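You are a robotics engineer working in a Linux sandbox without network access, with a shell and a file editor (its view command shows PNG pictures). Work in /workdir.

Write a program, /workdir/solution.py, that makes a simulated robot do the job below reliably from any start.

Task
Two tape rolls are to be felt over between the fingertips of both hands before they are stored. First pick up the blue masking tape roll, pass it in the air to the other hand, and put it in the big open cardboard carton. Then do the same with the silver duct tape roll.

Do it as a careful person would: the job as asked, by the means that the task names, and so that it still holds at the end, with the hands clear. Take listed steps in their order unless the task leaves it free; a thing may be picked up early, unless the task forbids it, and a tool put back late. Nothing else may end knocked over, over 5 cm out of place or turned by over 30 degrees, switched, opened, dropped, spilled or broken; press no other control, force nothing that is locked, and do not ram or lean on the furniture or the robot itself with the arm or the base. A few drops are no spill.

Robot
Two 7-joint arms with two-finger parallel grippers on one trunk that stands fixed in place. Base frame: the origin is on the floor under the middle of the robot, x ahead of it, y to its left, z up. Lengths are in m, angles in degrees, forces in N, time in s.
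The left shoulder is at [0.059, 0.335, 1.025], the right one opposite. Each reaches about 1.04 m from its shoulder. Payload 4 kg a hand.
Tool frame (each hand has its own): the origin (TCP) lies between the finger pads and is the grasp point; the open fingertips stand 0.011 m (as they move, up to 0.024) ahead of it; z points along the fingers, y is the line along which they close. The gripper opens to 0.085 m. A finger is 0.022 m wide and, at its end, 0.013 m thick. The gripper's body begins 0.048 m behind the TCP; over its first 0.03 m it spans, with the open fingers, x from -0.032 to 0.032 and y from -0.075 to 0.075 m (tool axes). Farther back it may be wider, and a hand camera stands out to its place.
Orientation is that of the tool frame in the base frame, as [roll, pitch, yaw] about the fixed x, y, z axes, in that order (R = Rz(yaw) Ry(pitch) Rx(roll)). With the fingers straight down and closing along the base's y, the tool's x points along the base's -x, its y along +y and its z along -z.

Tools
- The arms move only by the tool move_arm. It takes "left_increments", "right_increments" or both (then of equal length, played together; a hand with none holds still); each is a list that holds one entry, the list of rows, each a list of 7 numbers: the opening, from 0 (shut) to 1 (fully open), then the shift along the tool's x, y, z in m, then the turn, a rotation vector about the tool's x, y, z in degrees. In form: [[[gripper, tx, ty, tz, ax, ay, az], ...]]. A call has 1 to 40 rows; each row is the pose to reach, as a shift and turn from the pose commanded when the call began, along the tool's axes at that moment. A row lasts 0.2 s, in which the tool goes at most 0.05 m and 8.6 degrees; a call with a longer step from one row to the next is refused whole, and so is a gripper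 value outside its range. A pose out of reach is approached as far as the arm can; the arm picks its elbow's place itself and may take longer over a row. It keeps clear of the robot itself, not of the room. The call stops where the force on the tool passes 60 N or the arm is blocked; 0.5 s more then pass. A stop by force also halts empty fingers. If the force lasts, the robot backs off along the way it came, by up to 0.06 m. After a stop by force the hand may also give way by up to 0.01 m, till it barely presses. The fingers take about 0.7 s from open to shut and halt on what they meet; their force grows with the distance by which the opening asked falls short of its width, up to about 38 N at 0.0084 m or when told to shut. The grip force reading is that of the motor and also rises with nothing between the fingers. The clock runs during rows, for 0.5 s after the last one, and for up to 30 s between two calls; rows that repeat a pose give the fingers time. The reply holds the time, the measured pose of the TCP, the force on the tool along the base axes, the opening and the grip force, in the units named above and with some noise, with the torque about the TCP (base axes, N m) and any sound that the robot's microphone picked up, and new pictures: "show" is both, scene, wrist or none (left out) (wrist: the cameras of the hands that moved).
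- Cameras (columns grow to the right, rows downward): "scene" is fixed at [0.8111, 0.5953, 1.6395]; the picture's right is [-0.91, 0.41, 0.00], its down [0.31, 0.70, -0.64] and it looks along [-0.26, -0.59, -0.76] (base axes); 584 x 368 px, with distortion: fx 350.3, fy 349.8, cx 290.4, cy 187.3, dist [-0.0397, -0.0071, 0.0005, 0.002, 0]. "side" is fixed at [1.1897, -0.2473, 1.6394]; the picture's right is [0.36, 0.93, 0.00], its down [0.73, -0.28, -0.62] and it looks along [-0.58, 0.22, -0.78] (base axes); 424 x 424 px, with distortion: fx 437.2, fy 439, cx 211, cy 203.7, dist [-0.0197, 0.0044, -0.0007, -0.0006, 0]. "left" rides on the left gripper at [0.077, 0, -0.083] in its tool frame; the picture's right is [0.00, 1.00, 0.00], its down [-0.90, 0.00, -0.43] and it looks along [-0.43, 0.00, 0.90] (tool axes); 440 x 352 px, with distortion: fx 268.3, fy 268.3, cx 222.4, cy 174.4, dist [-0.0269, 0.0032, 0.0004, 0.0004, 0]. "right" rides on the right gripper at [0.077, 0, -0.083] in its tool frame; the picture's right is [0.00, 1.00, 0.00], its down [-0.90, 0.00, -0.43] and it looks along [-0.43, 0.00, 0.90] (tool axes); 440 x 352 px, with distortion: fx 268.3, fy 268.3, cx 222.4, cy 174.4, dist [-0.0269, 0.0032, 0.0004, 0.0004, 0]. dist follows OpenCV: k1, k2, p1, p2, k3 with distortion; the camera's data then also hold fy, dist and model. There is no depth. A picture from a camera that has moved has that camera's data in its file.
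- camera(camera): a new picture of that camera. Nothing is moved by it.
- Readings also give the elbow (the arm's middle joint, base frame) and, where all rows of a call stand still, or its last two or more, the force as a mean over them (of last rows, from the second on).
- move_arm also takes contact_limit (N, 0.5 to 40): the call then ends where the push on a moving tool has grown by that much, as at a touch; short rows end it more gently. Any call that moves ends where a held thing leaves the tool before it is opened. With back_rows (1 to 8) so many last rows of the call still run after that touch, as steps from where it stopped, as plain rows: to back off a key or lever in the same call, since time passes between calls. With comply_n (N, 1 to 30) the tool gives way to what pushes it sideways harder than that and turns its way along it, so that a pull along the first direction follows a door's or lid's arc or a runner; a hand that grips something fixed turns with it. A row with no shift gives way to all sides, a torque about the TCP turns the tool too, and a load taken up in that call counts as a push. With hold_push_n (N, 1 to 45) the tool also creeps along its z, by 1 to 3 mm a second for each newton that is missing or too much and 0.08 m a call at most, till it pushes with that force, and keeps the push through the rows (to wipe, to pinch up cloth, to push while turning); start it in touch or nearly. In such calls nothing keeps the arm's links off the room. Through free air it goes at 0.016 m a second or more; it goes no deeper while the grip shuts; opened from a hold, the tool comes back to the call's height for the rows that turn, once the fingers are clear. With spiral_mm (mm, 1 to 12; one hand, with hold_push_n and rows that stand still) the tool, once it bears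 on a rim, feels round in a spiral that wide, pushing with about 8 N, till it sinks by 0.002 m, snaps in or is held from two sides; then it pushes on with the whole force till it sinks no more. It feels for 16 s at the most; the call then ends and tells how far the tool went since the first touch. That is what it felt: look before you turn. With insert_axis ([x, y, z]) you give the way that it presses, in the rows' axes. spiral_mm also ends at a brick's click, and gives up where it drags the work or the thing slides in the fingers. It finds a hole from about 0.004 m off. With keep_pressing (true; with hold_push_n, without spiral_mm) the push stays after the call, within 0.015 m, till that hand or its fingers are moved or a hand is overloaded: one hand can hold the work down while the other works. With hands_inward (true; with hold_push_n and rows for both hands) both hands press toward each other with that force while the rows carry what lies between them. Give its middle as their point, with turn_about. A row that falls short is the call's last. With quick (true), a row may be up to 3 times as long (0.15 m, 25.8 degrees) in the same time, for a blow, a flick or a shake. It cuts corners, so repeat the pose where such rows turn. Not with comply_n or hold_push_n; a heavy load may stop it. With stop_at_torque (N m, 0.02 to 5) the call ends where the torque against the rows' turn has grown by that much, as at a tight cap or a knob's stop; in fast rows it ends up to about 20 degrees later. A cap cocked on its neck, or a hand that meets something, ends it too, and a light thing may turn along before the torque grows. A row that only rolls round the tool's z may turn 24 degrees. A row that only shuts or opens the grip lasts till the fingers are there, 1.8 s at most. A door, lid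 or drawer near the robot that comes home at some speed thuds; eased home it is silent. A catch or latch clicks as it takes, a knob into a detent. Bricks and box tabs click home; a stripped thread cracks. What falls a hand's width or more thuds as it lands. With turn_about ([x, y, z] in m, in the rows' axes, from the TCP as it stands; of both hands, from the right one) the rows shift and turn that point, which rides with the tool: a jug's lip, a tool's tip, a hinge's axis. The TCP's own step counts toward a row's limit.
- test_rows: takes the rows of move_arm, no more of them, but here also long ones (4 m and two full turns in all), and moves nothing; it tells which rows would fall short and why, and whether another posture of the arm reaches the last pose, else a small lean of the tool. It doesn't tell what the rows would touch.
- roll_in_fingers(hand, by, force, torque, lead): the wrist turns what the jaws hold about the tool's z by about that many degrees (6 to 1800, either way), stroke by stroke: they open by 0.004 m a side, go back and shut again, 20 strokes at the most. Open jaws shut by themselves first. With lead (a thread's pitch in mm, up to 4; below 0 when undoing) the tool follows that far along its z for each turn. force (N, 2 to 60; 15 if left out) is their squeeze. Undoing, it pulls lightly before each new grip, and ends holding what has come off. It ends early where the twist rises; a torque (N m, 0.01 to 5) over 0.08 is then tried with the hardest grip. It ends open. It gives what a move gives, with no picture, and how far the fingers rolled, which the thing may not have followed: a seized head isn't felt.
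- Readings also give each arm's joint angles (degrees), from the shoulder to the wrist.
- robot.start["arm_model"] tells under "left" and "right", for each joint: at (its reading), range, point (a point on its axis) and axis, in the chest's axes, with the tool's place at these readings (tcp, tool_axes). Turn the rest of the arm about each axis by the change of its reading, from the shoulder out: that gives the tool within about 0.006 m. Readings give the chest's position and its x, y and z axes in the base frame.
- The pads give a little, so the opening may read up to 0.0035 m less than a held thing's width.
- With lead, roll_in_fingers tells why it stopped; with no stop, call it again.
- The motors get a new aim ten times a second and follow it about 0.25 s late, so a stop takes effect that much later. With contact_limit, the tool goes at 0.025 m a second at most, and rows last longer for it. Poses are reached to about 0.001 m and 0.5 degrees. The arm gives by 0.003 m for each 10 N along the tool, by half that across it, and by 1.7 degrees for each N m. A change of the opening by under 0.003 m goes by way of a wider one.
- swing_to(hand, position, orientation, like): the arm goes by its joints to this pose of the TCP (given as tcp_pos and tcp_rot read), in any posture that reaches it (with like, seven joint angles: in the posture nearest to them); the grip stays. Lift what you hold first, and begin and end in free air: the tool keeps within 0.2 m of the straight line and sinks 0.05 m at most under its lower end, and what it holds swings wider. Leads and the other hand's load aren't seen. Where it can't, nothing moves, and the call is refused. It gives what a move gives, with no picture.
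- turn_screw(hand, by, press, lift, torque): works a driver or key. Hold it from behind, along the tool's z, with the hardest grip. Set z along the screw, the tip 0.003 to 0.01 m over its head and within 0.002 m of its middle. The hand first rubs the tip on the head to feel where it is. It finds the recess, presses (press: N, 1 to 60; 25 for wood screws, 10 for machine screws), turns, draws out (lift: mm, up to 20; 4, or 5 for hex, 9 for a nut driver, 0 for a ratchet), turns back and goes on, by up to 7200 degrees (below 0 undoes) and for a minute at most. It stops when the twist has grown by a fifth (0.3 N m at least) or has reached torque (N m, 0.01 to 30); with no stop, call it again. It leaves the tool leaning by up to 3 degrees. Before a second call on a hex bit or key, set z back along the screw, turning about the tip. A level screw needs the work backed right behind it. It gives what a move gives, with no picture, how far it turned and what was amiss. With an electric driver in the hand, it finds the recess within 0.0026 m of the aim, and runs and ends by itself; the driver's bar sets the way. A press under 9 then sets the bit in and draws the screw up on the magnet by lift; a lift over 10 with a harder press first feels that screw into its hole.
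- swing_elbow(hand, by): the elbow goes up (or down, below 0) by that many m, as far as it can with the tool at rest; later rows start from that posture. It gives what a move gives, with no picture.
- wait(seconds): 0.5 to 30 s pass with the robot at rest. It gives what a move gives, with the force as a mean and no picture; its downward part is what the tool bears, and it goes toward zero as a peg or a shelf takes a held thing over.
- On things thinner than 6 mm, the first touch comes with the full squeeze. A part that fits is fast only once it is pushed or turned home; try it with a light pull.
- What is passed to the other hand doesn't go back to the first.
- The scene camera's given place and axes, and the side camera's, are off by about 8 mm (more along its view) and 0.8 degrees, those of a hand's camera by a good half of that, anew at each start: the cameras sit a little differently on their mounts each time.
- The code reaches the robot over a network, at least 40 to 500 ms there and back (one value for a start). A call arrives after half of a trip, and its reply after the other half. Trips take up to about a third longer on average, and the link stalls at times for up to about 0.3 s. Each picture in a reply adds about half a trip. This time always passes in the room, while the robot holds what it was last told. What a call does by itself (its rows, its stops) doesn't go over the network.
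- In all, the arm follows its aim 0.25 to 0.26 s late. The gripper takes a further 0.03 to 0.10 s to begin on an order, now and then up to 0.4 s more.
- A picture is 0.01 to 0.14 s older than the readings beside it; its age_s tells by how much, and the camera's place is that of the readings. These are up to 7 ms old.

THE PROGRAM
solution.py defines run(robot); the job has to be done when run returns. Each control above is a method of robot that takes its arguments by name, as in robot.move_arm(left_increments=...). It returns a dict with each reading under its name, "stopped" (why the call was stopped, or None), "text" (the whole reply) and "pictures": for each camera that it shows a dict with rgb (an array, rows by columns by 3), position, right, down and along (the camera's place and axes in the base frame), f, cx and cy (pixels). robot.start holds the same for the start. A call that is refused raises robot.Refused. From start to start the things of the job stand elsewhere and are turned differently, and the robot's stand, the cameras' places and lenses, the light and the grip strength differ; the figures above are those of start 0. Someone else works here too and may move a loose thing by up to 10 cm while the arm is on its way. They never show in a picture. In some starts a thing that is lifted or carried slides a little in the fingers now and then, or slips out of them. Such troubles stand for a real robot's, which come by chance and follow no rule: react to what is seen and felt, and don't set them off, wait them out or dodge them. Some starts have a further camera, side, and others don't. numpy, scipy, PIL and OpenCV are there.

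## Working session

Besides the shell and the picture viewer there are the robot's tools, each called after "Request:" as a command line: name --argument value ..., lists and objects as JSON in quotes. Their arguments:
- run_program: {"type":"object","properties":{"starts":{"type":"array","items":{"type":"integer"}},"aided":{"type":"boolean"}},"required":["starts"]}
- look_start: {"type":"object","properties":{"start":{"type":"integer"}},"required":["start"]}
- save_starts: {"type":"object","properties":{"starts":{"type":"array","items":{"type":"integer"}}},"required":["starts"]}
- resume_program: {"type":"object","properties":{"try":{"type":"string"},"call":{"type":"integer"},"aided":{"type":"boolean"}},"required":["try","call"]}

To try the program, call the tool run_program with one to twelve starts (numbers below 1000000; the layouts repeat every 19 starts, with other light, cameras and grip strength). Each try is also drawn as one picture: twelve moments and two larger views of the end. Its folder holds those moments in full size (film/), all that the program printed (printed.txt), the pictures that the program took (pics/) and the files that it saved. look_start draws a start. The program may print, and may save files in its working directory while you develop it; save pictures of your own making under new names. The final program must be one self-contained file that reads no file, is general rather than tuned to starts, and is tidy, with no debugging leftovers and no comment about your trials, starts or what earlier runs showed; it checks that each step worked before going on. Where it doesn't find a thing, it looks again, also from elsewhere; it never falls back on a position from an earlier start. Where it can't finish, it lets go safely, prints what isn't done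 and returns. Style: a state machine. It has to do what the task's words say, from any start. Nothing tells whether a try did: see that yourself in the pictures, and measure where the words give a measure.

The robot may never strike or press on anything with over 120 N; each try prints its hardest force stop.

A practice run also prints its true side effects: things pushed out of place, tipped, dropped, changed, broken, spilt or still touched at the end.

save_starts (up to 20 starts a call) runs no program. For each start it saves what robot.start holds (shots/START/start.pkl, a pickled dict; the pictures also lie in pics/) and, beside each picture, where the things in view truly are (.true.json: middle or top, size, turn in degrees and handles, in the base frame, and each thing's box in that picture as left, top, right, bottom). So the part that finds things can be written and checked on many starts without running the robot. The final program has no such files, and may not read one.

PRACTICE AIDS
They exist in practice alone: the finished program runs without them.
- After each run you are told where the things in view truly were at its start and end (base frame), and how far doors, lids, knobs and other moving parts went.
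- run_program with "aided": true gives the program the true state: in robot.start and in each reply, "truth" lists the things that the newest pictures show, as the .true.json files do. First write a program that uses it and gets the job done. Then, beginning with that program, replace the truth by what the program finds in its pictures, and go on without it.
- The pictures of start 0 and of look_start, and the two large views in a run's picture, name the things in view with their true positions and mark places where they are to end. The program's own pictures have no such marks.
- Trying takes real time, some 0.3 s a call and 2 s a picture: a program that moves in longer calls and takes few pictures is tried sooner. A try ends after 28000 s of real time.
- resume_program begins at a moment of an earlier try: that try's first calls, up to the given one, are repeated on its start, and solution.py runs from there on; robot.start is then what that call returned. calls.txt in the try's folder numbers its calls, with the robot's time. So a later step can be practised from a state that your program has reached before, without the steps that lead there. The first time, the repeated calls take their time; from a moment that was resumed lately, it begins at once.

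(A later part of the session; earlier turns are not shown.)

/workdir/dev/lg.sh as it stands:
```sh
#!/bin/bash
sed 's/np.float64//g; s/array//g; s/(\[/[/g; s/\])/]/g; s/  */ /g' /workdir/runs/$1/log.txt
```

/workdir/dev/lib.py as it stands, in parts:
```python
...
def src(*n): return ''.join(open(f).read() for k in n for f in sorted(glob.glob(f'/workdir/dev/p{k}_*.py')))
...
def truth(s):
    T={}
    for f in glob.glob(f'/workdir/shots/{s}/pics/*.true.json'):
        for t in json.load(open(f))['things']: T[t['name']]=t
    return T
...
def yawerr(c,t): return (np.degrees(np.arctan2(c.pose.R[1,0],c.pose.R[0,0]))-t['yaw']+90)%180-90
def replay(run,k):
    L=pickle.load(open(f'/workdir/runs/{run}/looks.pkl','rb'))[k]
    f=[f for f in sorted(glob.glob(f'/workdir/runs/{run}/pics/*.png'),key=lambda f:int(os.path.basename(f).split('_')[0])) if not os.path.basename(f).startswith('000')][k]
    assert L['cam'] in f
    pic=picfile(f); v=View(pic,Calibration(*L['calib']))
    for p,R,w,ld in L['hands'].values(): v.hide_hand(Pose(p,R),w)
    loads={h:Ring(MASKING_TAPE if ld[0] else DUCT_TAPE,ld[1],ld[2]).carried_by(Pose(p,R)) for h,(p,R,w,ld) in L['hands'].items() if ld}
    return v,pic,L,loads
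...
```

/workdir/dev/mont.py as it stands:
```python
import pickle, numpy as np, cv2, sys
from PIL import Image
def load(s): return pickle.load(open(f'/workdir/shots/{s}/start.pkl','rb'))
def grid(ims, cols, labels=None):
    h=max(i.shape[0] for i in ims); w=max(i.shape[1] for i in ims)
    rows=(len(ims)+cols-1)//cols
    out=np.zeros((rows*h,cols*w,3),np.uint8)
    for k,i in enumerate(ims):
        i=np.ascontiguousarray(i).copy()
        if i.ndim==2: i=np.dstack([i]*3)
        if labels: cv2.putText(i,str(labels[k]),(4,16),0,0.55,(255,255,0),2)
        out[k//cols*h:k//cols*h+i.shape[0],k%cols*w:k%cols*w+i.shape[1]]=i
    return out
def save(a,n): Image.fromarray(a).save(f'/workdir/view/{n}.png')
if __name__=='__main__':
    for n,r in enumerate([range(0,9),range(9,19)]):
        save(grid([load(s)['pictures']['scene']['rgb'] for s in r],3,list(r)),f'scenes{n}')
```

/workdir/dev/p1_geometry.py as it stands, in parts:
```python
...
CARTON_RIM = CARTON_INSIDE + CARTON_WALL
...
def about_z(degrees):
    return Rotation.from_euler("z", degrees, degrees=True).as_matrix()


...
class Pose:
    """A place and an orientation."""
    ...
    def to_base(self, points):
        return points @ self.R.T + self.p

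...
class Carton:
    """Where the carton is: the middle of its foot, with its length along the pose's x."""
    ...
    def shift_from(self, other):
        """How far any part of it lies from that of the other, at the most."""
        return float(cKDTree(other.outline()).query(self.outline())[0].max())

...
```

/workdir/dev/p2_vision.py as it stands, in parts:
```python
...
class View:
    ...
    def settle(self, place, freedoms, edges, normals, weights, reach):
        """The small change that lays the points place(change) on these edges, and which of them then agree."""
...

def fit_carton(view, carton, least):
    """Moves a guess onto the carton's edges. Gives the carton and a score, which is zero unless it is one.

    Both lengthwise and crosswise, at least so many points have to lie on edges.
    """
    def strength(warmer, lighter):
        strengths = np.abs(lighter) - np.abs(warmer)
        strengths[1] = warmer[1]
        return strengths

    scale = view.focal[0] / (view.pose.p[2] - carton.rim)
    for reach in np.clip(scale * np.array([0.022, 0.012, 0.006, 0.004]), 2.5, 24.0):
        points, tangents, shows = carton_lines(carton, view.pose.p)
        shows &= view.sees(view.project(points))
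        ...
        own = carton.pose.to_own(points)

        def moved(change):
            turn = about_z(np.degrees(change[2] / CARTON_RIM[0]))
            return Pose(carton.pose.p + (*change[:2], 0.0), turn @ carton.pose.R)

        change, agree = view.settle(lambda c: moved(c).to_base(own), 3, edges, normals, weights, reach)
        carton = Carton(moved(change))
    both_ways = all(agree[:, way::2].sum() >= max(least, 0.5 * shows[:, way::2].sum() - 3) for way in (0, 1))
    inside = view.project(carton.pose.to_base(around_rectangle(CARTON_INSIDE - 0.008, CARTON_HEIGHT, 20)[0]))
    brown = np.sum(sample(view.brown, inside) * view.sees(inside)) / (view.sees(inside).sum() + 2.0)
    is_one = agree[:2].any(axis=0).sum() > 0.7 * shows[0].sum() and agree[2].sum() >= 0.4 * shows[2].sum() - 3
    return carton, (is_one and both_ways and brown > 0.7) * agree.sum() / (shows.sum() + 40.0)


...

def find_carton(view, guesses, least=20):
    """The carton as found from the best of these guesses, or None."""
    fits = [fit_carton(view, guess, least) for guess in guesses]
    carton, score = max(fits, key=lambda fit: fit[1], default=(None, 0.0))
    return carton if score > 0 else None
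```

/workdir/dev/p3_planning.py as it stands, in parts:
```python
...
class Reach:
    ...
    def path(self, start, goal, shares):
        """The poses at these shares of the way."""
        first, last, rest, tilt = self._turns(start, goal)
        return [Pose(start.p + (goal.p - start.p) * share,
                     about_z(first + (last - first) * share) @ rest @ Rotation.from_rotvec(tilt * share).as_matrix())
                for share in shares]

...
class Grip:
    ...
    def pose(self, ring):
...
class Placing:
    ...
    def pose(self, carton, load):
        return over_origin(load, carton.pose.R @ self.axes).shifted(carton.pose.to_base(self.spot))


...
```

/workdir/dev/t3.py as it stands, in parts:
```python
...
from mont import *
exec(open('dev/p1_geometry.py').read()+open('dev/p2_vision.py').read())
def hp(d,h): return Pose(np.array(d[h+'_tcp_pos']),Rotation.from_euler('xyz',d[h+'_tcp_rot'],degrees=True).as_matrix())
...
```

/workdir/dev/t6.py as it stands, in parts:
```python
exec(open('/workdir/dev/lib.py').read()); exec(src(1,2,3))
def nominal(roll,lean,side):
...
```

Request:
run_program --starts '[20,21,22,23,25,26,27,30,31,32,33,34]'

```text
start 20: the program ran to its end; ended at 201 s after 101 calls; force stops 0; side effects: none; picture: runs/009_start20/film.png
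truly, at the start (base frame, m): masking tape middle [0.748, 0.119, 0.722], turned -30.0 degrees; carton top [0.675, -0.49, 0.716], turned 91.0 degrees; duct tape middle [0.763, 0.349, 0.734], turned -81.0 degrees
truly, at the end (base frame, m): masking tape middle [0.668, -0.557, 0.728], turned 167.0 degrees; carton top [0.675, -0.49, 0.716], turned 91.0 degrees; duct tape middle [0.699, -0.43, 0.74], turned -177.0 degrees; open cardboard box middle [0.678, -0.488, 0.785], turned 91.0 degrees
truly, parts that move: left side wall turns from 0 (shut) to 90 (open) degrees: 2.2 at the start, 2.2 to 2.2 on the way, 2.2 at the end; left front corner flap tab turns from 0 (shut) to 60 (open) degrees: -0 at the start, -0 to -0 on the way, -0 at the end; left front corner flap turns from 0 (shut) to 90 (open) degrees: 1.1 at the start, 1.1 to 1.1 on the way, 1.1 at the end; left front corner flap turns from 0 (shut) to 90 (open) degrees: 3.6 at the start, 3.6 to 3.6 on the way, 3.6 at the end; left back corner flap turns from 0 (shut) to 90 (open) degrees: 0.1 at the start, 0.1 to 0.1 on the way, 0.1 at the end; left front corner flap tab turns from 0 (shut) to 60 (open) degrees: 0 at the start, 0 to 0 on the way, 0 at the end; left front corner flap turns from 0 (shut) to 90 (open) degrees: 178.2 at the start, 178.2 to 178.2 on the way, 178.2 at the end; front wall turns from 0 (shut) to 90 (open) degrees: 0 at the start, 0 to 0 on the way, 0 at the end
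PICK: the blue masking tape roll isn't seen where it was
The blue masking tape roll was passed and lies in the carton.
The silver duct tape roll was passed and lies in the carton.
Done: both rolls were passed from hand to hand and lie in the carton.

start 21: the program ran to its end; ended at 356 s after 203 calls; force stops 0; side effects: none; picture: runs/009_start21/film.png
truly, at the start (base frame, m): masking tape middle [0.741, -0.053, 0.722], turned 82.0 degrees; carton top [0.674, -0.302, 0.716], turned 85.0 degrees; duct tape middle [0.794, 0.24, 0.734], turned 173.0 degrees; open cardboard box middle [0.677, -0.3, 0.785], turned 85.0 degrees
truly, at the end (base frame, m): masking tape middle [0.662, -0.37, 0.728], turned -108.0 degrees; carton top [0.674, -0.302, 0.716], turned 85.0 degrees; duct tape middle [0.657, -0.238, 0.74], turned -59.0 degrees; open cardboard box middle [0.677, -0.3, 0.785], turned 85.0 degrees
truly, parts that move: left front corner flap tab turns from 0 (shut) to 60 (open) degrees: -0 at the start, -0 to -0 on the way, -0 at the end; left front corner flap turns from 0 (shut) to 90 (open) degrees: 3.6 at the start, 3.6 to 3.6 on the way, 3.6 at the end; left front corner flap turns from 0 (shut) to 90 (open) degrees: 1.1 at the start, 1.1 to 1.1 on the way, 1.1 at the end; front wall turns from 0 (shut) to 90 (open) degrees: 0 at the start, 0 to 0 on the way, 0 at the end; left front corner flap tab turns from 0 (shut) to 60 (open) degrees: -0 at the start, -0 to -0 on the way, -0 at the end; left side wall front tab turns from 0 (shut) to 60 (open) degrees: -0 at the start, -0 to -0 on the way, -0 at the end; left side wall front tab turns from 0 (shut) to 60 (open) degrees: -0 at the start, -0 to -0 on the way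, -0 at the end; left side wall turns from 0 (shut) to 90 (open) degrees: 2.2 at the start, 2.2 to 2.2 on the way, 2.2 at the end
LOWER: the right arm was stopped: stopped in row 21 (right hand): the force on the tool changed by as much as was asked; the commanded pose now lies on the row's line, as far along as the tool got
The blue masking tape roll was passed and lies in the carton.
PICK: the roll slipped out of the left hand
PRESENT: the roll slipped out of the left hand
LOWER: the roll has shifted in the fingers
LOWER: the carton wasn't seen where it had been
LOWER: the carton wasn't seen where it had been
LOWER: the carton wasn't seen where it had been
LOWER: the roll has shifted in the fingers
LOWER: the right arm was stopped: stopped in row 21 (right hand): the force on the tool changed by as much as was asked; the commanded pose now lies on the row's line, as far along as the tool got
The silver duct tape roll was passed and lies in the carton.
Done: both rolls were passed from hand to hand and lie in the carton.

start 22: the program ran to its end; ended at 210 s after 100 calls; force stops 0; side effects: none; picture: runs/009_start22/film.png
truly, at the start (base frame, m): masking tape middle [0.664, 0.061, 0.722], turned -141.0 degrees; carton top [0.743, -0.238, 0.716], turned 92.0 degrees; duct tape middle [0.702, 0.306, 0.734], turned -35.0 degrees
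truly, at the end (base frame, m): masking tape middle [0.732, -0.171, 0.728], turned 144.0 degrees; carton top [0.743, -0.238, 0.716], turned 92.0 degrees; duct tape middle [0.77, -0.296, 0.74], turned 166.0 degrees; open cardboard box middle [0.746, -0.236, 0.785], turned 92.0 degrees
truly, parts that move: left front corner flap tab turns from 0 (shut) to 60 (open) degrees: -0 at the start, -0 to -0 on the way, -0 at the end; left front corner flap turns from 0 (shut) to 90 (open) degrees: 3.6 at the start, 3.6 to 3.6 on the way, 3.6 at the end; left front corner flap turns from 0 (shut) to 90 (open) degrees: 1.1 at the start, 1.1 to 1.1 on the way, 1.1 at the end; left side wall front tab turns from 0 (shut) to 60 (open) degrees: -0 at the start, -0 to -0 on the way, -0 at the end; front wall turns from 0 (shut) to 90 (open) degrees: 0 at the start, 0 to 0 on the way, 0 at the end; front wall turns from 0 (shut) to 90 (open) degrees: 0 at the start, 0 to 0 on the way, 0 at the end; left side wall front tab turns from 0 (shut) to 60 (open) degrees: -0 at the start, -0 to -0 on the way, -0 at the end; left front corner flap tab turns from 0 (shut) to 60 (open) degrees: -0 at the start, -0 to -0 on the way, -0 at the end
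The blue masking tape roll was passed and lies in the carton.
PICK: the silver duct tape roll isn't seen where it was
The silver duct tape roll was passed and lies in the carton.
Done: both rolls were passed from hand to hand and lie in the carton.

start 23: the program ran to its end; ended at 197 s after 93 calls; force stops 0; side effects: none; picture: runs/009_start23/film.png
truly, at the start (base frame, m): masking tape middle [0.679, -0.008, 0.722], turned -154.0 degrees; carton top [0.67, -0.28, 0.716], turned -90.0 degrees; duct tape middle [0.71, 0.292, 0.734], turned -106.0 degrees
truly, at the end (base frame, m): masking tape middle [0.667, -0.213, 0.728], turned 126.0 degrees; carton top [0.67, -0.28, 0.716], turned -90.0 degrees; duct tape middle [0.697, -0.341, 0.74], turned 92.0 degrees; open cardboard box middle [0.667, -0.282, 0.785], turned -90.0 degrees
truly, parts that move: left front corner flap tab turns from 0 (shut) to 60 (open) degrees: -0 at the start, -0 to -0 on the way, -0 at the end; left front corner flap turns from 0 (shut) to 90 (open) degrees: 3.6 at the start, 3.6 to 3.6 on the way, 3.6 at the end; left front corner flap turns from 0 (shut) to 90 (open) degrees: 1.1 at the start, 1.1 to 1.1 on the way, 1.1 at the end; front wall turns from 0 (shut) to 90 (open) degrees: 0 at the start, 0 to 0 on the way, 0 at the end; front wall turns from 0 (shut) to 90 (open) degrees: 0 at the start, 0 to 0 on the way, 0 at the end; left side wall front tab turns from 0 (shut) to 60 (open) degrees: -0 at the start, -0 to -0 on the way, -0 at the end; right front corner flap tab turns from 0 (shut) to 60 (open) degrees: 0.1 at the start, 0.1 to 0.1 on the way, 0.1 at the end; left side wall front tab turns from 0 (shut) to 60 (open) degrees: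 -0 at the start, -0 to -0 on the way, -0 at the end
The blue masking tape roll was passed and lies in the carton.
The silver duct tape roll was passed and lies in the carton.
Done: both rolls were passed from hand to hand and lie in the carton.

start 25: the program ran to its end; ended at 213 s after 100 calls; force stops 0; side effects: none; picture: runs/009_start25/film.png
truly, at the start (base frame, m): masking tape middle [0.684, -0.032, 0.722], turned 101.0 degrees; carton top [0.642, -0.35, 0.716], turned -175.0 degrees; duct tape middle [0.741, 0.255, 0.734], turned 128.0 degrees
truly, at the end (base frame, m): masking tape middle [0.705, -0.335, 0.728], turned -62.0 degrees; carton top [0.642, -0.35, 0.716], turned -175.0 degrees; duct tape middle [0.574, -0.325, 0.74], turned 117.0 degrees; open cardboard box middle [0.64, -0.348, 0.785], turned -175.0 degrees
truly, parts that move: left front corner flap tab turns from 0 (shut) to 60 (open) degrees: -0 at the start, -0 to -0 on the way, -0 at the end; left front corner flap turns from 0 (shut) to 90 (open) degrees: 3.6 at the start, 3.6 to 3.6 on the way, 3.6 at the end; left front corner flap turns from 0 (shut) to 90 (open) degrees: 1.1 at the start, 1.1 to 1.1 on the way, 1.1 at the end; left front corner flap turns from 0 (shut) to 90 (open) degrees: 3.6 at the start, 3.6 to 3.6 on the way, 3.6 at the end; left side wall front tab turns from 0 (shut) to 60 (open) degrees: -0 at the start, -0 to -0 on the way, -0 at the end; left side wall turns from 0 (shut) to 90 (open) degrees: 2.2 at the start, 2.2 to 2.2 on the way, 2.2 at the end; front wall turns from 0 (shut) to 90 (open) degrees: 0 at the start, 0 to 0 on the way, 0 at the end; left front corner flap turns from 0 (shut) to 90 (open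) degrees: 178.2 at the start, 178.2 to 178.2 on the way, 178.2 at the end
PICK: the blue masking tape roll isn't seen where it was
The blue masking tape roll was passed and lies in the carton.
The silver duct tape roll was passed and lies in the carton.
Done: both rolls were passed from hand to hand and lie in the carton.

start 26: the program ran to its end; ended at 193 s after 93 calls; force stops 0; side effects: none; picture: runs/009_start26/film.png
truly, at the start (base frame, m): masking tape middle [0.716, -0.004, 0.722], turned -42.0 degrees; carton top [0.668, -0.398, 0.716], turned 95.0 degrees; duct tape middle [0.786, 0.283, 0.734], turned 35.0 degrees
truly, at the end (base frame, m): masking tape middle [0.67, -0.467, 0.728], turned 149.0 degrees; carton top [0.668, -0.398, 0.716], turned 95.0 degrees; duct tape middle [0.69, -0.337, 0.74], turned -56.0 degrees; open cardboard box middle [0.671, -0.396, 0.785], turned 95.0 degrees
truly, parts that move: left front corner flap tab turns from 0 (shut) to 60 (open) degrees: -0 at the start, -0 to -0 on the way, -0 at the end; left front corner flap turns from 0 (shut) to 90 (open) degrees: 3.6 at the start, 3.6 to 3.6 on the way, 3.6 at the end; left front corner flap turns from 0 (shut) to 90 (open) degrees: 1.1 at the start, 1.1 to 1.1 on the way, 1.1 at the end; left side wall front tab turns from 0 (shut) to 60 (open) degrees: -0 at the start, -0 to -0 on the way, -0 at the end; left side wall front tab turns from 0 (shut) to 60 (open) degrees: -0 at the start, -0 to -0 on the way, -0 at the end; front wall turns from 0 (shut) to 90 (open) degrees: 0 at the start, 0 to 0 on the way, 0 at the end; left side wall turns from 0 (shut) to 90 (open) degrees: 2.2 at the start, 2.2 to 2.2 on the way,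 2.2 at the end; left front corner flap tab turns from 0 (shut) to 60 (open) degrees: 0 at the start, 0 to 0 on the way, 0 at the end
The blue masking tape roll was passed and lies in the carton.
The silver duct tape roll was passed and lies in the carton.
Done: both rolls were passed from hand to hand and lie in the carton.

start 27: the program ran to its end; ended at 238 s after 106 calls; force stops 0; side effects: none; picture: runs/009_start27/film.png
truly, at the start (base frame, m): masking tape middle [0.694, 0.085, 0.722], turned 99.0 degrees; carton top [0.67, -0.293, 0.716], turned -164.0 degrees; duct tape middle [0.72, 0.3, 0.734], turned -90.0 degrees; open cardboard box middle [0.667, -0.291, 0.785], turned -164.0 degrees
truly, at the end (base frame, m): masking tape middle [0.726, -0.251, 0.728], turned -39.0 degrees; carton top [0.67, -0.293, 0.716], turned -164.0 degrees; duct tape middle [0.624, -0.33, 0.74], turned 50.0 degrees; open cardboard box middle [0.667, -0.291, 0.785], turned -164.0 degrees
truly, parts that move: left front corner flap tab turns from 0 (shut) to 60 (open) degrees: -0 at the start, -0 to -0 on the way, -0 at the end; left front corner flap turns from 0 (shut) to 90 (open) degrees: 3.6 at the start, 3.6 to 3.6 on the way, 3.6 at the end; left front corner flap turns from 0 (shut) to 90 (open) degrees: 1.1 at the start, 1.1 to 1.1 on the way, 1.1 at the end; left side wall rear tab turns from 0 (shut) to 60 (open) degrees: -0 at the start, -0 to -0 on the way, -0 at the end; left side wall turns from 0 (shut) to 90 (open) degrees: 2.2 at the start, 2.2 to 2.2 on the way, 2.2 at the end; front wall turns from 0 (shut) to 90 (open) degrees: 0 at the start, 0 to 0 on the way, 0 at the end; left side wall turns from 0 (shut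) to 90 (open) degrees: 2.2 at the start, 2.2 to 2.2 on the way, 2.2 at the end; left side wall turns from 0 (shut) to 90 (open) degrees: 2.5 at the start, 2.5 to 2.5 on the way, 2.5 at the end
LOWER: the roll has shifted in the fingers
The blue masking tape roll was passed and lies in the carton.
LOWER: the roll has shifted in the fingers
The silver duct tape roll was passed and lies in the carton.
Done: both rolls were passed from hand to hand and lie in the carton.

start 30: the program ran to its end; ended at 238 s after 100 calls; force stops 0; side effects: none; picture: runs/009_start30/film.png
truly, at the start (base frame, m): masking tape middle [0.63, 0.011, 0.722], turned 92.0 degrees; carton top [0.595, -0.209, 0.716], turned -5.0 degrees; duct tape middle [0.689, 0.286, 0.734], turned -37.0 degrees
truly, at the end (base frame, m): masking tape middle [0.665, -0.196, 0.728], turned -44.0 degrees; carton top [0.595, -0.209, 0.716], turned -5.0 degrees; duct tape middle [0.533, -0.194, 0.74], turned -39.0 degrees; open cardboard box middle [0.597, -0.212, 0.785], turned -5.0 degrees
truly, parts that move: left front corner flap tab turns from 0 (shut) to 60 (open) degrees: -0 at the start, -0 to -0 on the way, -0 at the end; left front corner flap tab turns from 0 (shut) to 60 (open) degrees: -0 at the start, -0 to -0 on the way, -0 at the end; left front corner flap turns from 0 (shut) to 90 (open) degrees: 1.1 at the start, 1.1 to 1.1 on the way, 1.1 at the end; left front corner flap turns from 0 (shut) to 90 (open) degrees: 3.6 at the start, 3.6 to 3.6 on the way, 3.6 at the end; left side wall front tab turns from 0 (shut) to 60 (open) degrees: -0 at the start, -0 to -0 on the way, -0 at the end; left side wall front tab turns from 0 (shut) to 60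 (open) degrees: -0 at the start, -0 to -0 on the way, -0 at the end; left side wall turns from 0 (shut) to 90 (open) degrees: 2.2 at the start, 2.2 to 2.2 on the way, 2.2 at the end; left side wall rear tab turns from 0 (shut) to 60 (open) degrees: -0 at the start, -0 to -0 on the way, -0 at the end
PICK: the blue masking tape roll isn't seen where it was
The blue masking tape roll was passed and lies in the carton.
The silver duct tape roll was passed and lies in the carton.
Done: both rolls were passed from hand to hand and lie in the carton.

start 31: the program ran to its end; ended at 214 s after 105 calls; force stops 0; side effects: none; picture: runs/009_start31/film.png
truly, at the start (base frame, m): masking tape middle [0.692, 0.2, 0.722], turned 105.0 degrees; carton top [0.67, -0.23, 0.716], turned -90.0 degrees; duct tape middle [0.719, 0.428, 0.734], turned 77.0 degrees; open cardboard box middle [0.667, -0.232, 0.785], turned -90.0 degrees
truly, at the end (base frame, m): masking tape middle [0.647, -0.165, 0.728], turned 42.0 degrees; carton top [0.67, -0.23, 0.716], turned -90.0 degrees; duct tape middle [0.696, -0.291, 0.74], turned -85.0 degrees; open cardboard box middle [0.667, -0.232, 0.785], turned -90.0 degrees
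truly, parts that move: left side wall front tab turns from 0 (shut) to 60 (open) degrees: -0 at the start, -0 to -0 on the way, -0 at the end; left side wall rear tab turns from 0 (shut) to 60 (open) degrees: -0 at the start, -0 to -0 on the way, -0 at the end; left side wall turns from 0 (shut) to 90 (open) degrees: 2.2 at the start, 2.2 to 2.2 on the way, 2.2 at the end; left front corner flap tab turns from 0 (shut) to 60 (open) degrees: -0 at the start, -0 to -0 on the way, -0 at the end; left front corner flap turns from 0 (shut) to 90 (open) degrees: 1.1 at the start, 1.1 to 1.1 on the way, 1.1 at the end; left front corner flap turns from 0 (shut) to 90 (open) degrees: 3.6 at the start, 3.6 to 3.6 on the way, 3.6 at the end; left back corner flap turns from 0 (shut) to 90 (open) degrees: 0.1 at the start, 0.1 to 0.1 on the way, 0.1 at the end; left front corner flap tab turns from 0 (shut) to 60 (open) degrees: 0 at the start, 0 to 0 on the way, 0 at the end
LOWER: the roll has shifted in the fingers
The blue masking tape roll was passed and lies in the carton.
LOWER: the roll has shifted in the fingers
The silver duct tape roll was passed and lies in the carton.
Done: both rolls were passed from hand to hand and lie in the carton.

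start 32: the program ran to its end; ended at 272 s after 117 calls; force stops 0; side effects: none; picture: runs/009_start32/film.png
truly, at the start (base frame, m): masking tape middle [0.715, 0.038, 0.722], turned 137.0 degrees; carton top [0.699, -0.228, 0.716], turned -5.0 degrees; duct tape middle [0.776, 0.319, 0.734], turned -161.0 degrees; open cardboard box middle [0.701, -0.231, 0.785], turned -5.0 degrees
truly, at the end (base frame, m): masking tape middle [0.763, -0.229, 0.728], turned 36.0 degrees; carton top [0.699, -0.228, 0.716], turned -5.0 degrees; duct tape middle [0.636, -0.194, 0.74], turned 67.0 degrees; open cardboard box middle [0.701, -0.231, 0.785], turned -5.0 degrees
truly, parts that move: left front corner flap tab turns from 0 (shut) to 60 (open) degrees: -0 at the start, -0 to -0 on the way, -0 at the end; left side wall front tab turns from 0 (shut) to 60 (open) degrees: -0 at the start, -0 to -0 on the way, -0 at the end; left front corner flap turns from 0 (shut) to 90 (open) degrees: 1.1 at the start, 1.1 to 1.1 on the way, 1.1 at the end; left front corner flap turns from 0 (shut) to 90 (open) degrees: 3.6 at the start, 3.6 to 3.6 on the way, 3.6 at the end; left side wall turns from 0 (shut) to 90 (open) degrees: 2.2 at the start, 2.2 to 2.2 on the way, 2.2 at the end; left side wall rear tab turns from 0 (shut) to 60 (open) degrees: -0 at the start, -0 to -0 on the way, -0 at the end; left side wall front tab turns from 0 (shut) to 60 (open) degrees: -0 at the start, -0 to -0 on the way, -0 at the end; left front corner flap tab turns from 0 (shut) to 60 (open) degrees: 0 at the start, 0 to 0 on the way, 0 at the end
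The blue masking tape roll was passed and lies in the carton.
PICK: the silver duct tape roll isn't seen where it was
PICK: the roll slipped out of the left hand
The silver duct tape roll was passed and lies in the carton.
Done: both rolls were passed from hand to hand and lie in the carton.

start 33: the program ran to its end; ended at 220 s after 93 calls; force stops 0; side effects: none; picture: runs/009_start33/film.png
truly, at the start (base frame, m): masking tape middle [0.731, 0.05, 0.722], turned -68.0 degrees; carton top [0.738, -0.239, 0.716], turned 176.0 degrees; duct tape middle [0.774, 0.28, 0.734], turned 173.0 degrees
truly, at the end (base frame, m): masking tape middle [0.801, -0.269, 0.728], turned -178.0 degrees; carton top [0.738, -0.239, 0.716], turned 176.0 degrees; duct tape middle [0.683, -0.203, 0.74], turned 102.0 degrees; open cardboard box middle [0.736, -0.236, 0.785], turned 176.0 degrees
truly, parts that move: left side wall front tab turns from 0 (shut) to 60 (open) degrees: -0 at the start, -0 to -0 on the way, -0 at the end; left front corner flap tab turns from 0 (shut) to 60 (open) degrees: -0 at the start, -0 to -0 on the way, -0 at the end; left front corner flap turns from 0 (shut) to 90 (open) degrees: 1.1 at the start, 1.1 to 1.1 on the way, 1.1 at the end; left front corner flap turns from 0 (shut) to 90 (open) degrees: 3.6 at the start, 3.6 to 3.6 on the way, 3.6 at the end; left side wall rear tab turns from 0 (shut) to 60 (open) degrees: -0 at the start, -0 to -0 on the way, -0 at the end; left side wall turns from 0 (shut) to 90 (open) degrees: 2.2 at the start, 2.2 to 2.5 on the way, 2.5 at the end; left side wall front tab turns from 0 (shut) to 60 (open) degrees: -0 at the start, -0 to -0 on the way, -0 at the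 end; left front corner flap tab turns from 0 (shut) to 60 (open) degrees: 0 at the start, 0 to 0 on the way, 0 at the end
The blue masking tape roll was passed and lies in the carton.
The silver duct tape roll was passed and lies in the carton.
Done: both rolls were passed from hand to hand and lie in the carton.

start 34: the program ran to its end; ended at 224 s after 91 calls; force stops 0; side effects: none; picture: runs/009_start34/film.png
truly, at the start (base frame, m): masking tape middle [0.619, 0.14, 0.722], turned -14.0 degrees; carton top [0.647, -0.243, 0.716], turned -5.0 degrees; duct tape middle [0.663, 0.38, 0.734], turned 25.0 degrees; open cardboard box middle [0.649, -0.246, 0.785], turned -5.0 degrees
truly, at the end (base frame, m): masking tape middle [0.714, -0.228, 0.728], turned 179.0 degrees; carton top [0.647, -0.243, 0.716], turned -5.0 degrees; duct tape middle [0.589, -0.221, 0.74], turned 32.0 degrees; open cardboard box middle [0.649, -0.246, 0.785], turned -5.0 degrees
truly, parts that move: left side wall front tab turns from 0 (shut) to 60 (open) degrees: -0 at the start, -0 to -0 on the way, -0 at the end; left side wall rear tab turns from 0 (shut) to 60 (open) degrees: -0 at the start, -0 to -0 on the way, -0 at the end; left front corner flap tab turns from 0 (shut) to 60 (open) degrees: -0 at the start, -0 to -0 on the way, -0 at the end; left side wall turns from 0 (shut) to 90 (open) degrees: 2.2 at the start, 2.2 to 2.2 on the way, 2.2 at the end; left front corner flap turns from 0 (shut) to 90 (open) degrees: 1.1 at the start, 1.1 to 1.1 on the way, 1.1 at the end; left front corner flap turns from 0 (shut) to 90 (open) degrees: 3.6 at the start, 3.6 to 3.6 on the way, 3.6 at the end; left side wall front tab turns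 from 0 (shut) to 60 (open) degrees: -0 at the start, -0 to -0 on the way, -0 at the end; left front corner flap tab turns from 0 (shut) to 60 (open) degrees: -0 at the start, -0 to -0 on the way, -0 at the end
The blue masking tape roll was passed and lies in the carton.
The silver duct tape roll was passed and lies in the carton.
Done: both rolls were passed from hand to hand and lie in the carton.
```

```bash
cd /workdir; dev/lg.sh 009_start21 | sed 's/L=.*loads/ /; s/ j=\[[^]]*\]//; s/the force on the tool changed.*//' | cut -c1-230 | sed -n 44,200p | grep -v "wait\|look .* s[ci]"
```

```text
 t=87.8 move right [0.6985, -0.3399, 0.9407] w=0.0204 F=[0.3, 0.0, -0.8] 
 t=88.9 move right [0.6969, -0.3373, 0.9359] w=0.0204 F=[0.2, -0.8, -0.3] 
t=88.9 == lower   [None, ([-0.0037, 0.0473, 0.012 ], 30.7)] rings {'silv': ([0.7971, 0.2425, 0.7387], 0)} carton ([ 0.6744, -0.3019, 0.7024], 84.8)
 look 14 right
 t=91.5 move right [0.6966, -0.342, 0.892] w=0.0204 F=[-0.5, -0.6, -0.9] G 
 look 15 right
 t=98.7 move right [0.6978, -0.3423, 0.7422] w=0.0198 F=[-0.1, -0.5, 0.2] G stopped in row 21 (right hand): 
t=98.7 == recover   [None, ([-0.0011, 0.0458, 0.0128], 30.5)] rings {'silv': ([0.7971, 0.2425, 0.7387], 0)} carton ([ 0.6782, -0.3085, 0.7024], 84.5)
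 t=103.2 move right [0.6986, -0.3449, 0.9383] w=0.0196 F=[-1.1, -0.2, -1.2] 
t=103.2 == carry   [None, ([-0.0011, 0.0458, 0.0128], 30.5)] rings {'silv': ([0.7971, 0.2425, 0.7387], 0)} carton ([ 0.6782, -0.3085, 0.7024], 84.5)
 look 16 right
 t=104.9 move right [0.6976, -0.3431, 0.9373] w=0.0196 F=[0.4, 0.1, -1.0] 
t=104.9 == lower   [None, ([-0.0009, 0.0459, 0.0138], 27.4)] rings {'silv': ([0.7971, 0.2425, 0.7387], 0)} carton ([ 0.6782, -0.3085, 0.7024], 84.5)
 look 17 right
 t=107.6 move right [0.6978, -0.3408, 0.8909] w=0.0196 F=[0.1, 0.5, -0.5] G 
 look 18 right
 t=114.5 move right [0.6991, -0.344, 0.7423] w=0.0196 F=[-0.1, -0.8, -0.4] G 
 t=115.7 move right [0.6981, -0.3433, 0.7423] w=0.0196 F=[0.8, -1.7, 0.2] G stopped in row 3 (right hand): 
 t=117.5 move right [0.6981, -0.3433, 0.7423] w=0.0462 F=[-0.2, 0.3, 0.6] 
 t=119.8 move right [0.6987, -0.3437, 0.9381] w=0.0462 F=[-0.4, 0.6, 0.7] 
t=119.8 == verify   [None, None] rings {'silv': ([0.7971, 0.2425, 0.7387], 0), 'blue': ([ 0.662 , -0.3721, 0.7302], 0)} carton ([ 0.678 , -0.3083, 0.7024], 84.5)
 t=123.4 move right [0.5859, -0.3679, 1.0456] w=0.0462 F=[0.4, -1.2, -1.1] 
 look 19 right
 look 20 right
 t=127.1 move right [0.6015, -0.3142, 1.1256] w=0.0462 F=[-0.2, -0.3, -0.2] 
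 look 23 right
 t=130.6 move right [0.5102, -0.3338, 1.0974] w=0.0462 F=[0.0, -0.1, -0.5] 
t=130.6 == find_roll   [None, None] rings {'silv': ([0.7971, 0.2425, 0.7387], 0), 'blue': ([ 0.6594, -0.366 , 0.7311], 2)} carton ([ 0.6746, -0.3023, 0.7024], 85.0)
 t=133.4 move left [0.7231, 0.2527, 1.0536] w=0.047 F=[0.4, 0.1, -0.2] 
 look 24 left
t=133.4 == pick   [None, None] rings {'silv': ([0.7977, 0.2409, 0.7362], 1), 'blue': ([ 0.6594, -0.366 , 0.7311], 2)} carton ([ 0.6746, -0.3023, 0.7024], 85.0)
 t=139.0 move left [0.7109, 0.2738, 0.8656] w=0.047 F=[0.8, 0.0, -0.3] 
 look 25 left
 t=142.8 move left [0.736, 0.2387, 0.8026] w=0.047 F=[0.8, -0.4, -0.2] G 
 look 26 left
 t=145.8 move left [0.7576, 0.2144, 0.7587] w=0.047 F=[-0.4, 0.4, -0.4] G 
 look 27 left
 t=147.8 move left [0.7578, 0.2146, 0.7588] w=0.0223 F=[-0.1, 0.1, 0.7] 
 t=149.6 move left [0.7563, 0.2136, 0.8483] w=0.0 F=[0.2, -0.6, 0.0] 
t=149.6 == recover   [None, None] rings {'blue': ([ 0.6594, -0.366 , 0.7311], 2)} carton ([ 0.6746, -0.3023, 0.7024], 85.0)
 t=152.9 move left [0.7564, 0.2137, 0.8483] w=0.0469 F=[0.3, -0.6, 0.3] 
 t=154.1 move left [0.7587, 0.2147, 0.8485] w=0.0469 F=[0.2, 0.2, 0.7] 
 t=155.3 move right [0.5091, -0.3365, 1.0933] w=0.0462 F=[-0.2, -1.0, 0.3] 
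t=155.3 == find_roll   [None, None] rings {'blue': ([ 0.6594, -0.366 , 0.7311], 2)} carton ([ 0.6746, -0.3023, 0.7024], 85.0)
 t=158.8 move left [0.5088, 0.3313, 1.097] w=0.0469 F=[0.0, -0.6, -0.4] 
 t=161.9 move left [0.699, 0.2408, 1.0581] w=0.0469 F=[0.3, 0.0, 0.4] 
 look 30 left
t=161.9 == pick   [None, None] rings {'blue': ([ 0.6594, -0.366 , 0.7311], 2), 'silv': ([0.7821, 0.2446, 0.7366], 0)} carton ([ 0.6746, -0.3023, 0.7024], 85.0)
 t=167.7 move left [0.6958, 0.2772, 0.8672] w=0.0469 F=[0.8, 0.4, -0.4] 
 look 31 left
 t=171.5 move left [0.7226, 0.2419, 0.8025] w=0.0469 F=[-0.1, 0.1, 1.3] G 
 look 32 left
 t=174.3 move left [0.7405, 0.2174, 0.7595] w=0.0469 F=[0.3, 0.3, 0.4] G 
 look 33 left
 t=176.2 move left [0.7403, 0.2174, 0.7596] w=0.022 F=[-0.7, -0.7, 0.5] 
 t=178.0 move left [0.7412, 0.2163, 0.8496] w=0.022 F=[-0.2, -0.3, -2.6] 
t=178.0 == present   [([-0.0113, -0.0479, 0.0238], 35.1), None] rings {'blue': ([ 0.6594, -0.366 , 0.7311], 2)} carton ([ 0.6746, -0.3023, 0.7024], 85.0)
 look 34 left
 t=181.2 move left [0.6478, 0.13, 0.844] w=0.0004 F=[-0.7, -0.4, -0.9] stopped in row 12 (left hand): the held thing left the tool; the commanded pose is now the measured one
t=181.2 == recover   [None, None] rings {'blue': ([ 0.6594, -0.366 , 0.7311], 2)} carton ([ 0.6746, -0.3023, 0.7024], 85.0)
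 t=184.5 move left [0.6482, 0.131, 0.8441] w=0.0469 F=[1.3, -0.9, -0.1] 
t=184.5 == find_roll   [None, None] rings {'blue': ([ 0.6594, -0.366 , 0.7311], 2)} carton ([ 0.6746, -0.3023, 0.7024], 85.0)
 t=190.1 move left [0.5121, 0.335, 1.0955] w=0.0469 F=[-0.3, 0.0, 0.1] 
 t=193.7 move left [0.6664, 0.1847, 1.0604] w=0.0469 F=[0.0, -0.8, 0.2] 
 look 37 left
t=193.7 == pick   [None, None] rings {'blue': ([ 0.6594, -0.366 , 0.7311], 2), 'silv': ([0.7466, 0.1813, 0.7365], 1)} carton ([ 0.6746, -0.3023, 0.7024], 85.0)
 t=199.5 move left [0.6604, 0.2113, 0.8675] w=0.0469 F=[-0.5, 0.4, -0.2] 
 look 38 left
 t=203.4 move left [0.685, 0.1781, 0.804] w=0.0469 F=[0.4, 0.6, 0.1] G 
 look 39 left
 t=206.4 move left [0.7056, 0.1564, 0.7574] w=0.0469 F=[-0.3, 0.1, -0.7] G 
 look 40 left
 t=208.4 move left [0.7055, 0.1565, 0.7579] w=0.0216 F=[-0.6, -0.8, -0.3] 
 t=210.1 move left [0.7051, 0.1558, 0.8482] w=0.0216 F=[0.0, 0.0, -1.2] 
t=210.1 == present   [([-0.009 , -0.0458, 0.0232], 34.8), None] rings {'blue': ([ 0.6594, -0.366 , 0.7311], 2)} carton ([ 0.6746, -0.3023, 0.7024], 85.0)
 look 41 left
 t=213.9 move left [0.641, 0.1172, 0.8409] w=0.0216 F=[0.2, 0.0, -2.7] 
 look 42 left
t=213.9 == take   [([-0.0106, -0.046 , 0.0222], 33.8), None] rings {'blue': ([ 0.6594, -0.366 , 0.7311], 2)} carton ([ 0.6746, -0.3023, 0.7024], 85.0)
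 t=219.2 move right [0.7092, 0.0132, 0.9465] w=0.0462 F=[2.1, 0.6, 0.1] 
 look 43 right
 t=223.0 move right [0.7189, 0.0537, 0.8866] w=0.0462 F=[1.0, -0.1, -0.1] G 
 look 44 right
 t=226.1 move right [0.7288, 0.083, 0.8392] w=0.0462 F=[0.0, 0.2, 0.0] G 
 t=227.9 move right [0.7267, 0.0852, 0.8395] w=0.0228 F=[-3.7, 1.7, 0.4] 
t=227.9 == hand_off   [([-0.0106, -0.046 , 0.0222], 33.8), ([-0.0097, -0.0442, 0.0209], 34.8)] rings {'blue': ([ 0.6594, -0.366 , 0.7311], 2)} carton ([ 0.6746, -0.3023, 0.7024], 85.0)
 t=229.7 move left [0.6415, 0.1181, 0.8408] w=0.0468 F=[0.9, 0.6, 0.1] 
 t=231.4 move left [0.6595, 0.1861, 0.9468] w=0.0468 F=[-0.3, 0.0, -0.1] 
 t=237.2 move left [0.511, 0.3357, 1.0972] w=0.0468 F=[-0.2, 1.1, 0.2] 
t=237.2 == carry   [None, ([-0.0097, -0.0442, 0.0209], 34.8)] rings {'blue': ([ 0.6594, -0.366 , 0.7311], 2)} carton ([ 0.6746, -0.3023, 0.7024], 85.0)
 look 45 right
 t=240.0 move right [0.731, 0.0831, 0.898] w=0.0225 F=[-1.1, 0.0, -1.4] 
 t=245.8 move right [0.7166, -0.2858, 0.9595] w=0.0204 F=[-0.6, 1.1, -2.6] 
t=245.8 == lower   [None, ([-0.0093, -0.0426, 0.0219], 33.7)] rings {'blue': ([ 0.6594, -0.366 , 0.7311], 2)} carton ([ 0.6746, -0.3023, 0.7024], 85.0)
 look 46 right
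t=245.8 == recover   [None, ([-0.0066, -0.0431, 0.0239], 27.3)] rings {'blue': ([ 0.6604, -0.3742, 0.7311], 2)} carton ([ 0.6761, -0.3106, 0.7024], 84.6)
 t=248.8 move right [0.7175, -0.285, 0.961] w=0.0204 F=[0.0, 0.0, -1.1] 
t=248.8 == carry   [None, ([-0.0066, -0.0431, 0.0239], 27.3)] rings {'blue': ([ 0.6604, -0.3742, 0.7311], 2)} carton ([ 0.6761, -0.3106, 0.7024], 84.6)
 look 47 right
 t=251.3 move right [0.7194, -0.2945, 0.9613] w=0.0204 F=[0.8, 0.3, -2.3] 
t=251.3 == lower   [None, ([-0.0067, -0.0428, 0.0244], 27.4)] rings {'blue': ([ 0.6604, -0.3742, 0.7311], 2)} carton ([ 0.6761, -0.3106, 0.7024], 84.6)
 look 48 right
 t=254.0 move right [0.7216, -0.2932, 0.9168] w=0.0204 F=[-0.4, -0.3, -2.9] G 
 look 49 right
 t=255.7 move right [0.7186, -0.2952, 0.9611] w=0.0204 F=[-0.9, -0.1, -1.9] 
 t=261.2 move right [0.6011, -0.3247, 1.1256] w=0.0204 F=[0.4, -0.3, -2.9] 
 look 52 right
t=261.2 == recover   [None, ([-0.0061, -0.0429, 0.0242], 27.3)] rings {'blue': ([ 0.6605, -0.3692, 0.7311], 2)} carton ([ 0.6763, -0.3056, 0.7024], 84.6)
t=265.3 == carry   [None, ([-0.0061, -0.0429, 0.0242], 27.3)] rings {'blue': ([ 0.6605, -0.3692, 0.7311], 2)} carton ([ 0.6763, -0.3056, 0.7024], 84.6)
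 look 53 right
 t=270.4 move right [0.7188, -0.2901, 0.9622] w=0.0204 F=[0.6, -0.1, -2.1] 
t=270.4 == lower   [None, ([-0.0057, -0.0433, 0.0244], 27.4)] rings {'blue': ([ 0.6605, -0.3692, 0.7311], 2)} carton ([ 0.6763, -0.3056, 0.7024], 84.6)
 look 54 right
 t=273.1 move right [0.7219, -0.2936, 0.9162] w=0.0204 F=[0.6, 0.7, -2.5] G 
 look 55 right
 t=274.9 move right [0.7192, -0.2904, 0.9628] w=0.0204 F=[-0.5, 0.5, -2.7] 
 t=280.3 move right [0.6008, -0.326, 1.1245] w=0.02 F=[-0.5, -0.3, -2.4] 
 look 58 right
t=280.3 == recover   [None, ([-0.0062, -0.0429, 0.024 ], 27.3)] rings {'blue': ([ 0.6605, -0.3691, 0.7311], 2)} carton ([ 0.6762, -0.3055, 0.7024], 84.6)
t=284.2 == carry   [None, ([-0.0062, -0.0429, 0.024 ], 27.3)] rings {'blue': ([ 0.6605, -0.3691, 0.7311], 2)} carton ([ 0.6762, -0.3055, 0.7024], 84.6)
 look 59 right
 t=288.5 move right [0.7191, -0.2911, 0.9647] w=0.02 F=[-0.7, -0.4, -2.0] 
t=288.5 == lower   [None, ([-0.0047, -0.0435, 0.0262], 23.1)] rings {'blue': ([ 0.6605, -0.3691, 0.7311], 2)} carton ([ 0.6762, -0.3055, 0.7024], 84.6)
 look 60 right
 t=291.3 move right [0.7204, -0.2936, 0.9157] w=0.02 F=[0.3, -0.1, -2.8] G 
 look 61 right
 t=293.1 move right [0.7183, -0.2918, 0.9664] w=0.02 F=[0.7, 0.2, -2.2] 
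 t=297.7 move right [0.6031, -0.3239, 1.1271] w=0.02 F=[0.1, 0.0, -2.2] 
 look 64 right
t=297.7 == recover   [None, ([-0.005 , -0.0431, 0.0258], 23.1)] rings {'blue': ([ 0.6605, -0.3692, 0.7311], 2)} carton ([ 0.6762, -0.3056, 0.7024], 84.6)
t=301.5 == carry   [None, ([-0.005 , -0.0431, 0.0258], 23.1)] rings {'blue': ([ 0.6605, -0.3692, 0.7311], 2)} carton ([ 0.6762, -0.3056, 0.7024], 84.6)
 look 65 right
 t=306.0 move right [0.72, -0.2915, 0.9609] w=0.019 F=[-0.5, -0.1, -3.1] 
t=306.0 == lower   [None, ([-0.0046, -0.0437, 0.0261], 22.9)] rings {'blue': ([ 0.6605, -0.3692, 0.7311], 2)} carton ([ 0.6762, -0.3056, 0.7024], 84.6)
 look 66 right
t=306.0 == recover   [None, ([-0.0031, -0.0438, 0.0281], 15.8)] rings {'blue': ([ 0.6612, -0.3732, 0.7311], 2)} carton ([ 0.6772, -0.3096, 0.7024], 84.4)
 t=309.1 move right [0.72, -0.2916, 0.9627] w=0.019 F=[0.2, 0.2, -3.3] 
```

```bash
cd /workdir; python - <<'E'
f='dev/p2_vision.py'; s=open(f).read()
s=s.replace('''def fit_carton(view, carton, least):
    """Moves a guess onto the carton's edges. Gives the carton and a score, which is zero unless it is one.

    Both lengthwise and crosswise, at least so many points have to lie on edges.
    """
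''','''def fit_carton(view, carton, known):
    """Moves a guess onto the carton's edges. Gives the carton and a score, which is zero unless it is one.

    A known carton keeps its level, and a small part of it is enough to confirm it.
    """
''')
s=s.replace('''            turn = about_z(np.degrees(change[2] / CARTON_RIM[0]))
            return Pose(carton.pose.p + (*change[:2], 0.0), turn @ carton.pose.R)

        change, agree = view.settle(lambda c: moved(c).to_base(own), 3, edges, normals, weights, reach)
''','''            turn = about_z(np.degrees(change[3] / CARTON_RIM[0]))
            return Pose(carton.pose.p + change[:3] * (1.0, 1.0, not known), turn @ carton.pose.R)

        change, agree = view.settle(lambda c: moved(c).to_base(own), 4, edges, normals, weights, reach)
''')
s=s.replace('''    both_ways = all(agree''','''    least = 0 if known else 40
    both_ways = all(agree''')
s=s.replace('''def find_carton(view, guesses, least=20):
    """The carton as found from the best of these guesses, or None."""
    fits = [fit_carton(view, guess, least) for guess in guesses]
    carton, score = max(fits, key=lambda fit: fit[1], default=(None, 0.0))
    return carton if score > 0 else None
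''','''def find_carton(view, guesses):
    """The carton as found from the best of these guesses, or None."""
    fits = [fit_carton(view, guess, known=False) for guess in guesses]
    carton, score = max(fits, key=lambda fit: fit[1], default=(None, 0.0))
    return carton if score > 0 else None


def find_carton_again(view, expected):
    """The carton if it is at its expected place, or None."""
    carton, score = fit_carton(view, expected, known=True)
    return carton if score > 0 and carton.shift_from(expected) < 0.015 else None
''')
open(f,'w').write(s)
E
cat >> dev/lib.py <<'E'
import re
def states(run):
    """list of (state, line, [look indices])"""
    out=[]
    for l in open(f'/workdir/runs/{run}/log.txt'):
        l=re.sub(r'np.float64|array','',l)
        if '==' in l: out.append((l.split()[2],l,[]))
        elif l.strip().startswith('look'): out[-1][2].append((int(l.split()[1]),l.split()[2]))
    return out
def carton_of(line):
    m=re.search(r'carton \(\(\[([^\]]*)\]\), \(?(-?[\d.]+)',line)
    return Carton(Pose(np.array([float(x) for x in m[1].split(',')]),about_z(float(m[2]))))
E
cat > /tmp/a.py <<'E'
exec(open('dev/lib.py').read()); exec(src(1,2,3))
for run in sorted(os.path.basename(r) for r in glob.glob('runs/00[89]_*')):
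    s=int(run.split('start')[1]); T=truth(s%19)['carton']
    S=states(run); n=[k for k,c in S[1][2] if c=='right'][-1]; est=carton_of(S[2][1])
    v,pic,L,loads=replay(run,n); o=[]
    for dz in (0,-.015,.015):
        c,sc=fit_carton(v,Carton(Pose(np.array([*est.pose.p[:2],.71+dz]),est.pose.R)),False); o.append(f'{sc:.2f} {((c.pose.p-(*T["top"][:2],.71))*1000).round(1)}')
    print(run,round((est.pose.p[2]-.71)*1000,1),*o,round(yawerr(c,T),1))
    prev=None
    for st,l,_ in S:
        if st=='pick':
            g=re.findall(r"'(blue|silv)': \(\(\[([^\]]*)\]",l); 
            if prev and prev[1]: print('    moved',[(k,round(float(np.linalg.norm(np.array(eval(p))-np.array(eval(dict(prev[0])[k])))),3)) for k,p in g if k in dict(prev[0])])
            prev=[g,False]
        elif st=='recover' and prev and last=='pick': prev[1]=True
        last=st
E
python /tmp/a.py
```

```text
008_start0 1.1 0.90 [-5.9  0.6  0.1] 0.90 [-5.9  0.6  0.1] 0.90 [-5.9  0.6  0.2] -0.4
008_start10 0.4 0.89 [-2.6 -1.9  1.5] 0.89 [-2.6 -1.9  1.5] 0.90 [-2.6 -1.9  1.5] -0.3
008_start5 1.2 0.89 [1.7 2.2 1. ] 0.89 [1.8 2.2 1. ] 0.89 [1.8 2.2 1. ] 0.3
    moved [('silv', 0.055), ('blue', 0.0)]
008_start9 0.0 0.89 [ 0.7 -1.5  2.1] 0.89 [ 0.7 -1.5  2. ] 0.90 [ 0.7 -1.5  2. ] -0.1
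009_start20 -1.0 0.90 [-2.3 -2.7 -0.3] 0.90 [-2.3 -2.7 -0.4] 0.90 [-2.3 -2.7 -0.3] 0.3
    moved [('blue', 0.062), ('silv', 0.0)]
009_start21 -7.6 0.90 [-0.3 -1.4  0.9] 0.90 [-0.3 -1.3  0.8] 0.90 [-0.3 -1.3  0.9] -0.4
    moved [('blue', 0.0), ('silv', 0.016)]
009_start22 -1.4 0.90 [-2.5  2.4  0. ] 0.89 [-2.5  2.4 -0. ] 0.90 [-2.5  2.4  0. ] -0.2
    moved [('silv', 0.097), ('blue', 0.0)]
009_start23 -0.5 0.90 [0.6 3.6 1.7] 0.90 [0.6 3.6 1.7] 0.90 [0.6 3.6 1.7] -0.1
009_start25 3.0 0.90 [-3.6  2.9  0.2] 0.90 [-3.6  2.9  0.2] 0.90 [-3.6  2.9  0.2] -0.4
    moved [('blue', 0.068), ('silv', 0.0)]
009_start26 -1.7 0.90 [ 2.4 -1.3  1.3] 0.90 [ 2.4 -1.3  1.3] 0.90 [ 2.4 -1.3  1.4] -0.0
009_start27 1.4 0.90 [ 2.7 -1.4  1.2] 0.90 [ 2.8 -1.4  1.2] 0.90 [ 2.7 -1.4  1.3] -0.2
009_start30 0.5 0.90 [1.3 2.4 1.7] 0.90 [1.3 2.4 1.6] 0.90 [1.3 2.4 1.7] -0.2
    moved [('blue', 0.064), ('silv', 0.0)]
009_start31 -0.2 0.89 [ 4.3 -2.1  1.8] 0.89 [ 4.3 -2.1  1.8] 0.89 [ 4.2 -2.1  1.8] -0.0
009_start32 3.8 0.90 [4.2 0.5 0.8] 0.90 [4.2 0.5 0.8] 0.90 [4.2 0.5 0.9] -0.1
    moved [('silv', 0.097), ('blue', 0.0)]
    moved [('blue', 0.0), ('silv', 0.024)]
009_start33 2.0 0.89 [ 1.4 -3.4  2.1] 0.89 [ 1.3 -3.4  2. ] 0.89 [ 1.3 -3.4  2. ] 1.3
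009_start34 1.3 0.90 [-0.4 -6.2  0.6] 0.90 [-0.3 -6.3  0.6] 0.90 [-0.3 -6.3  0.6] -0.7
```

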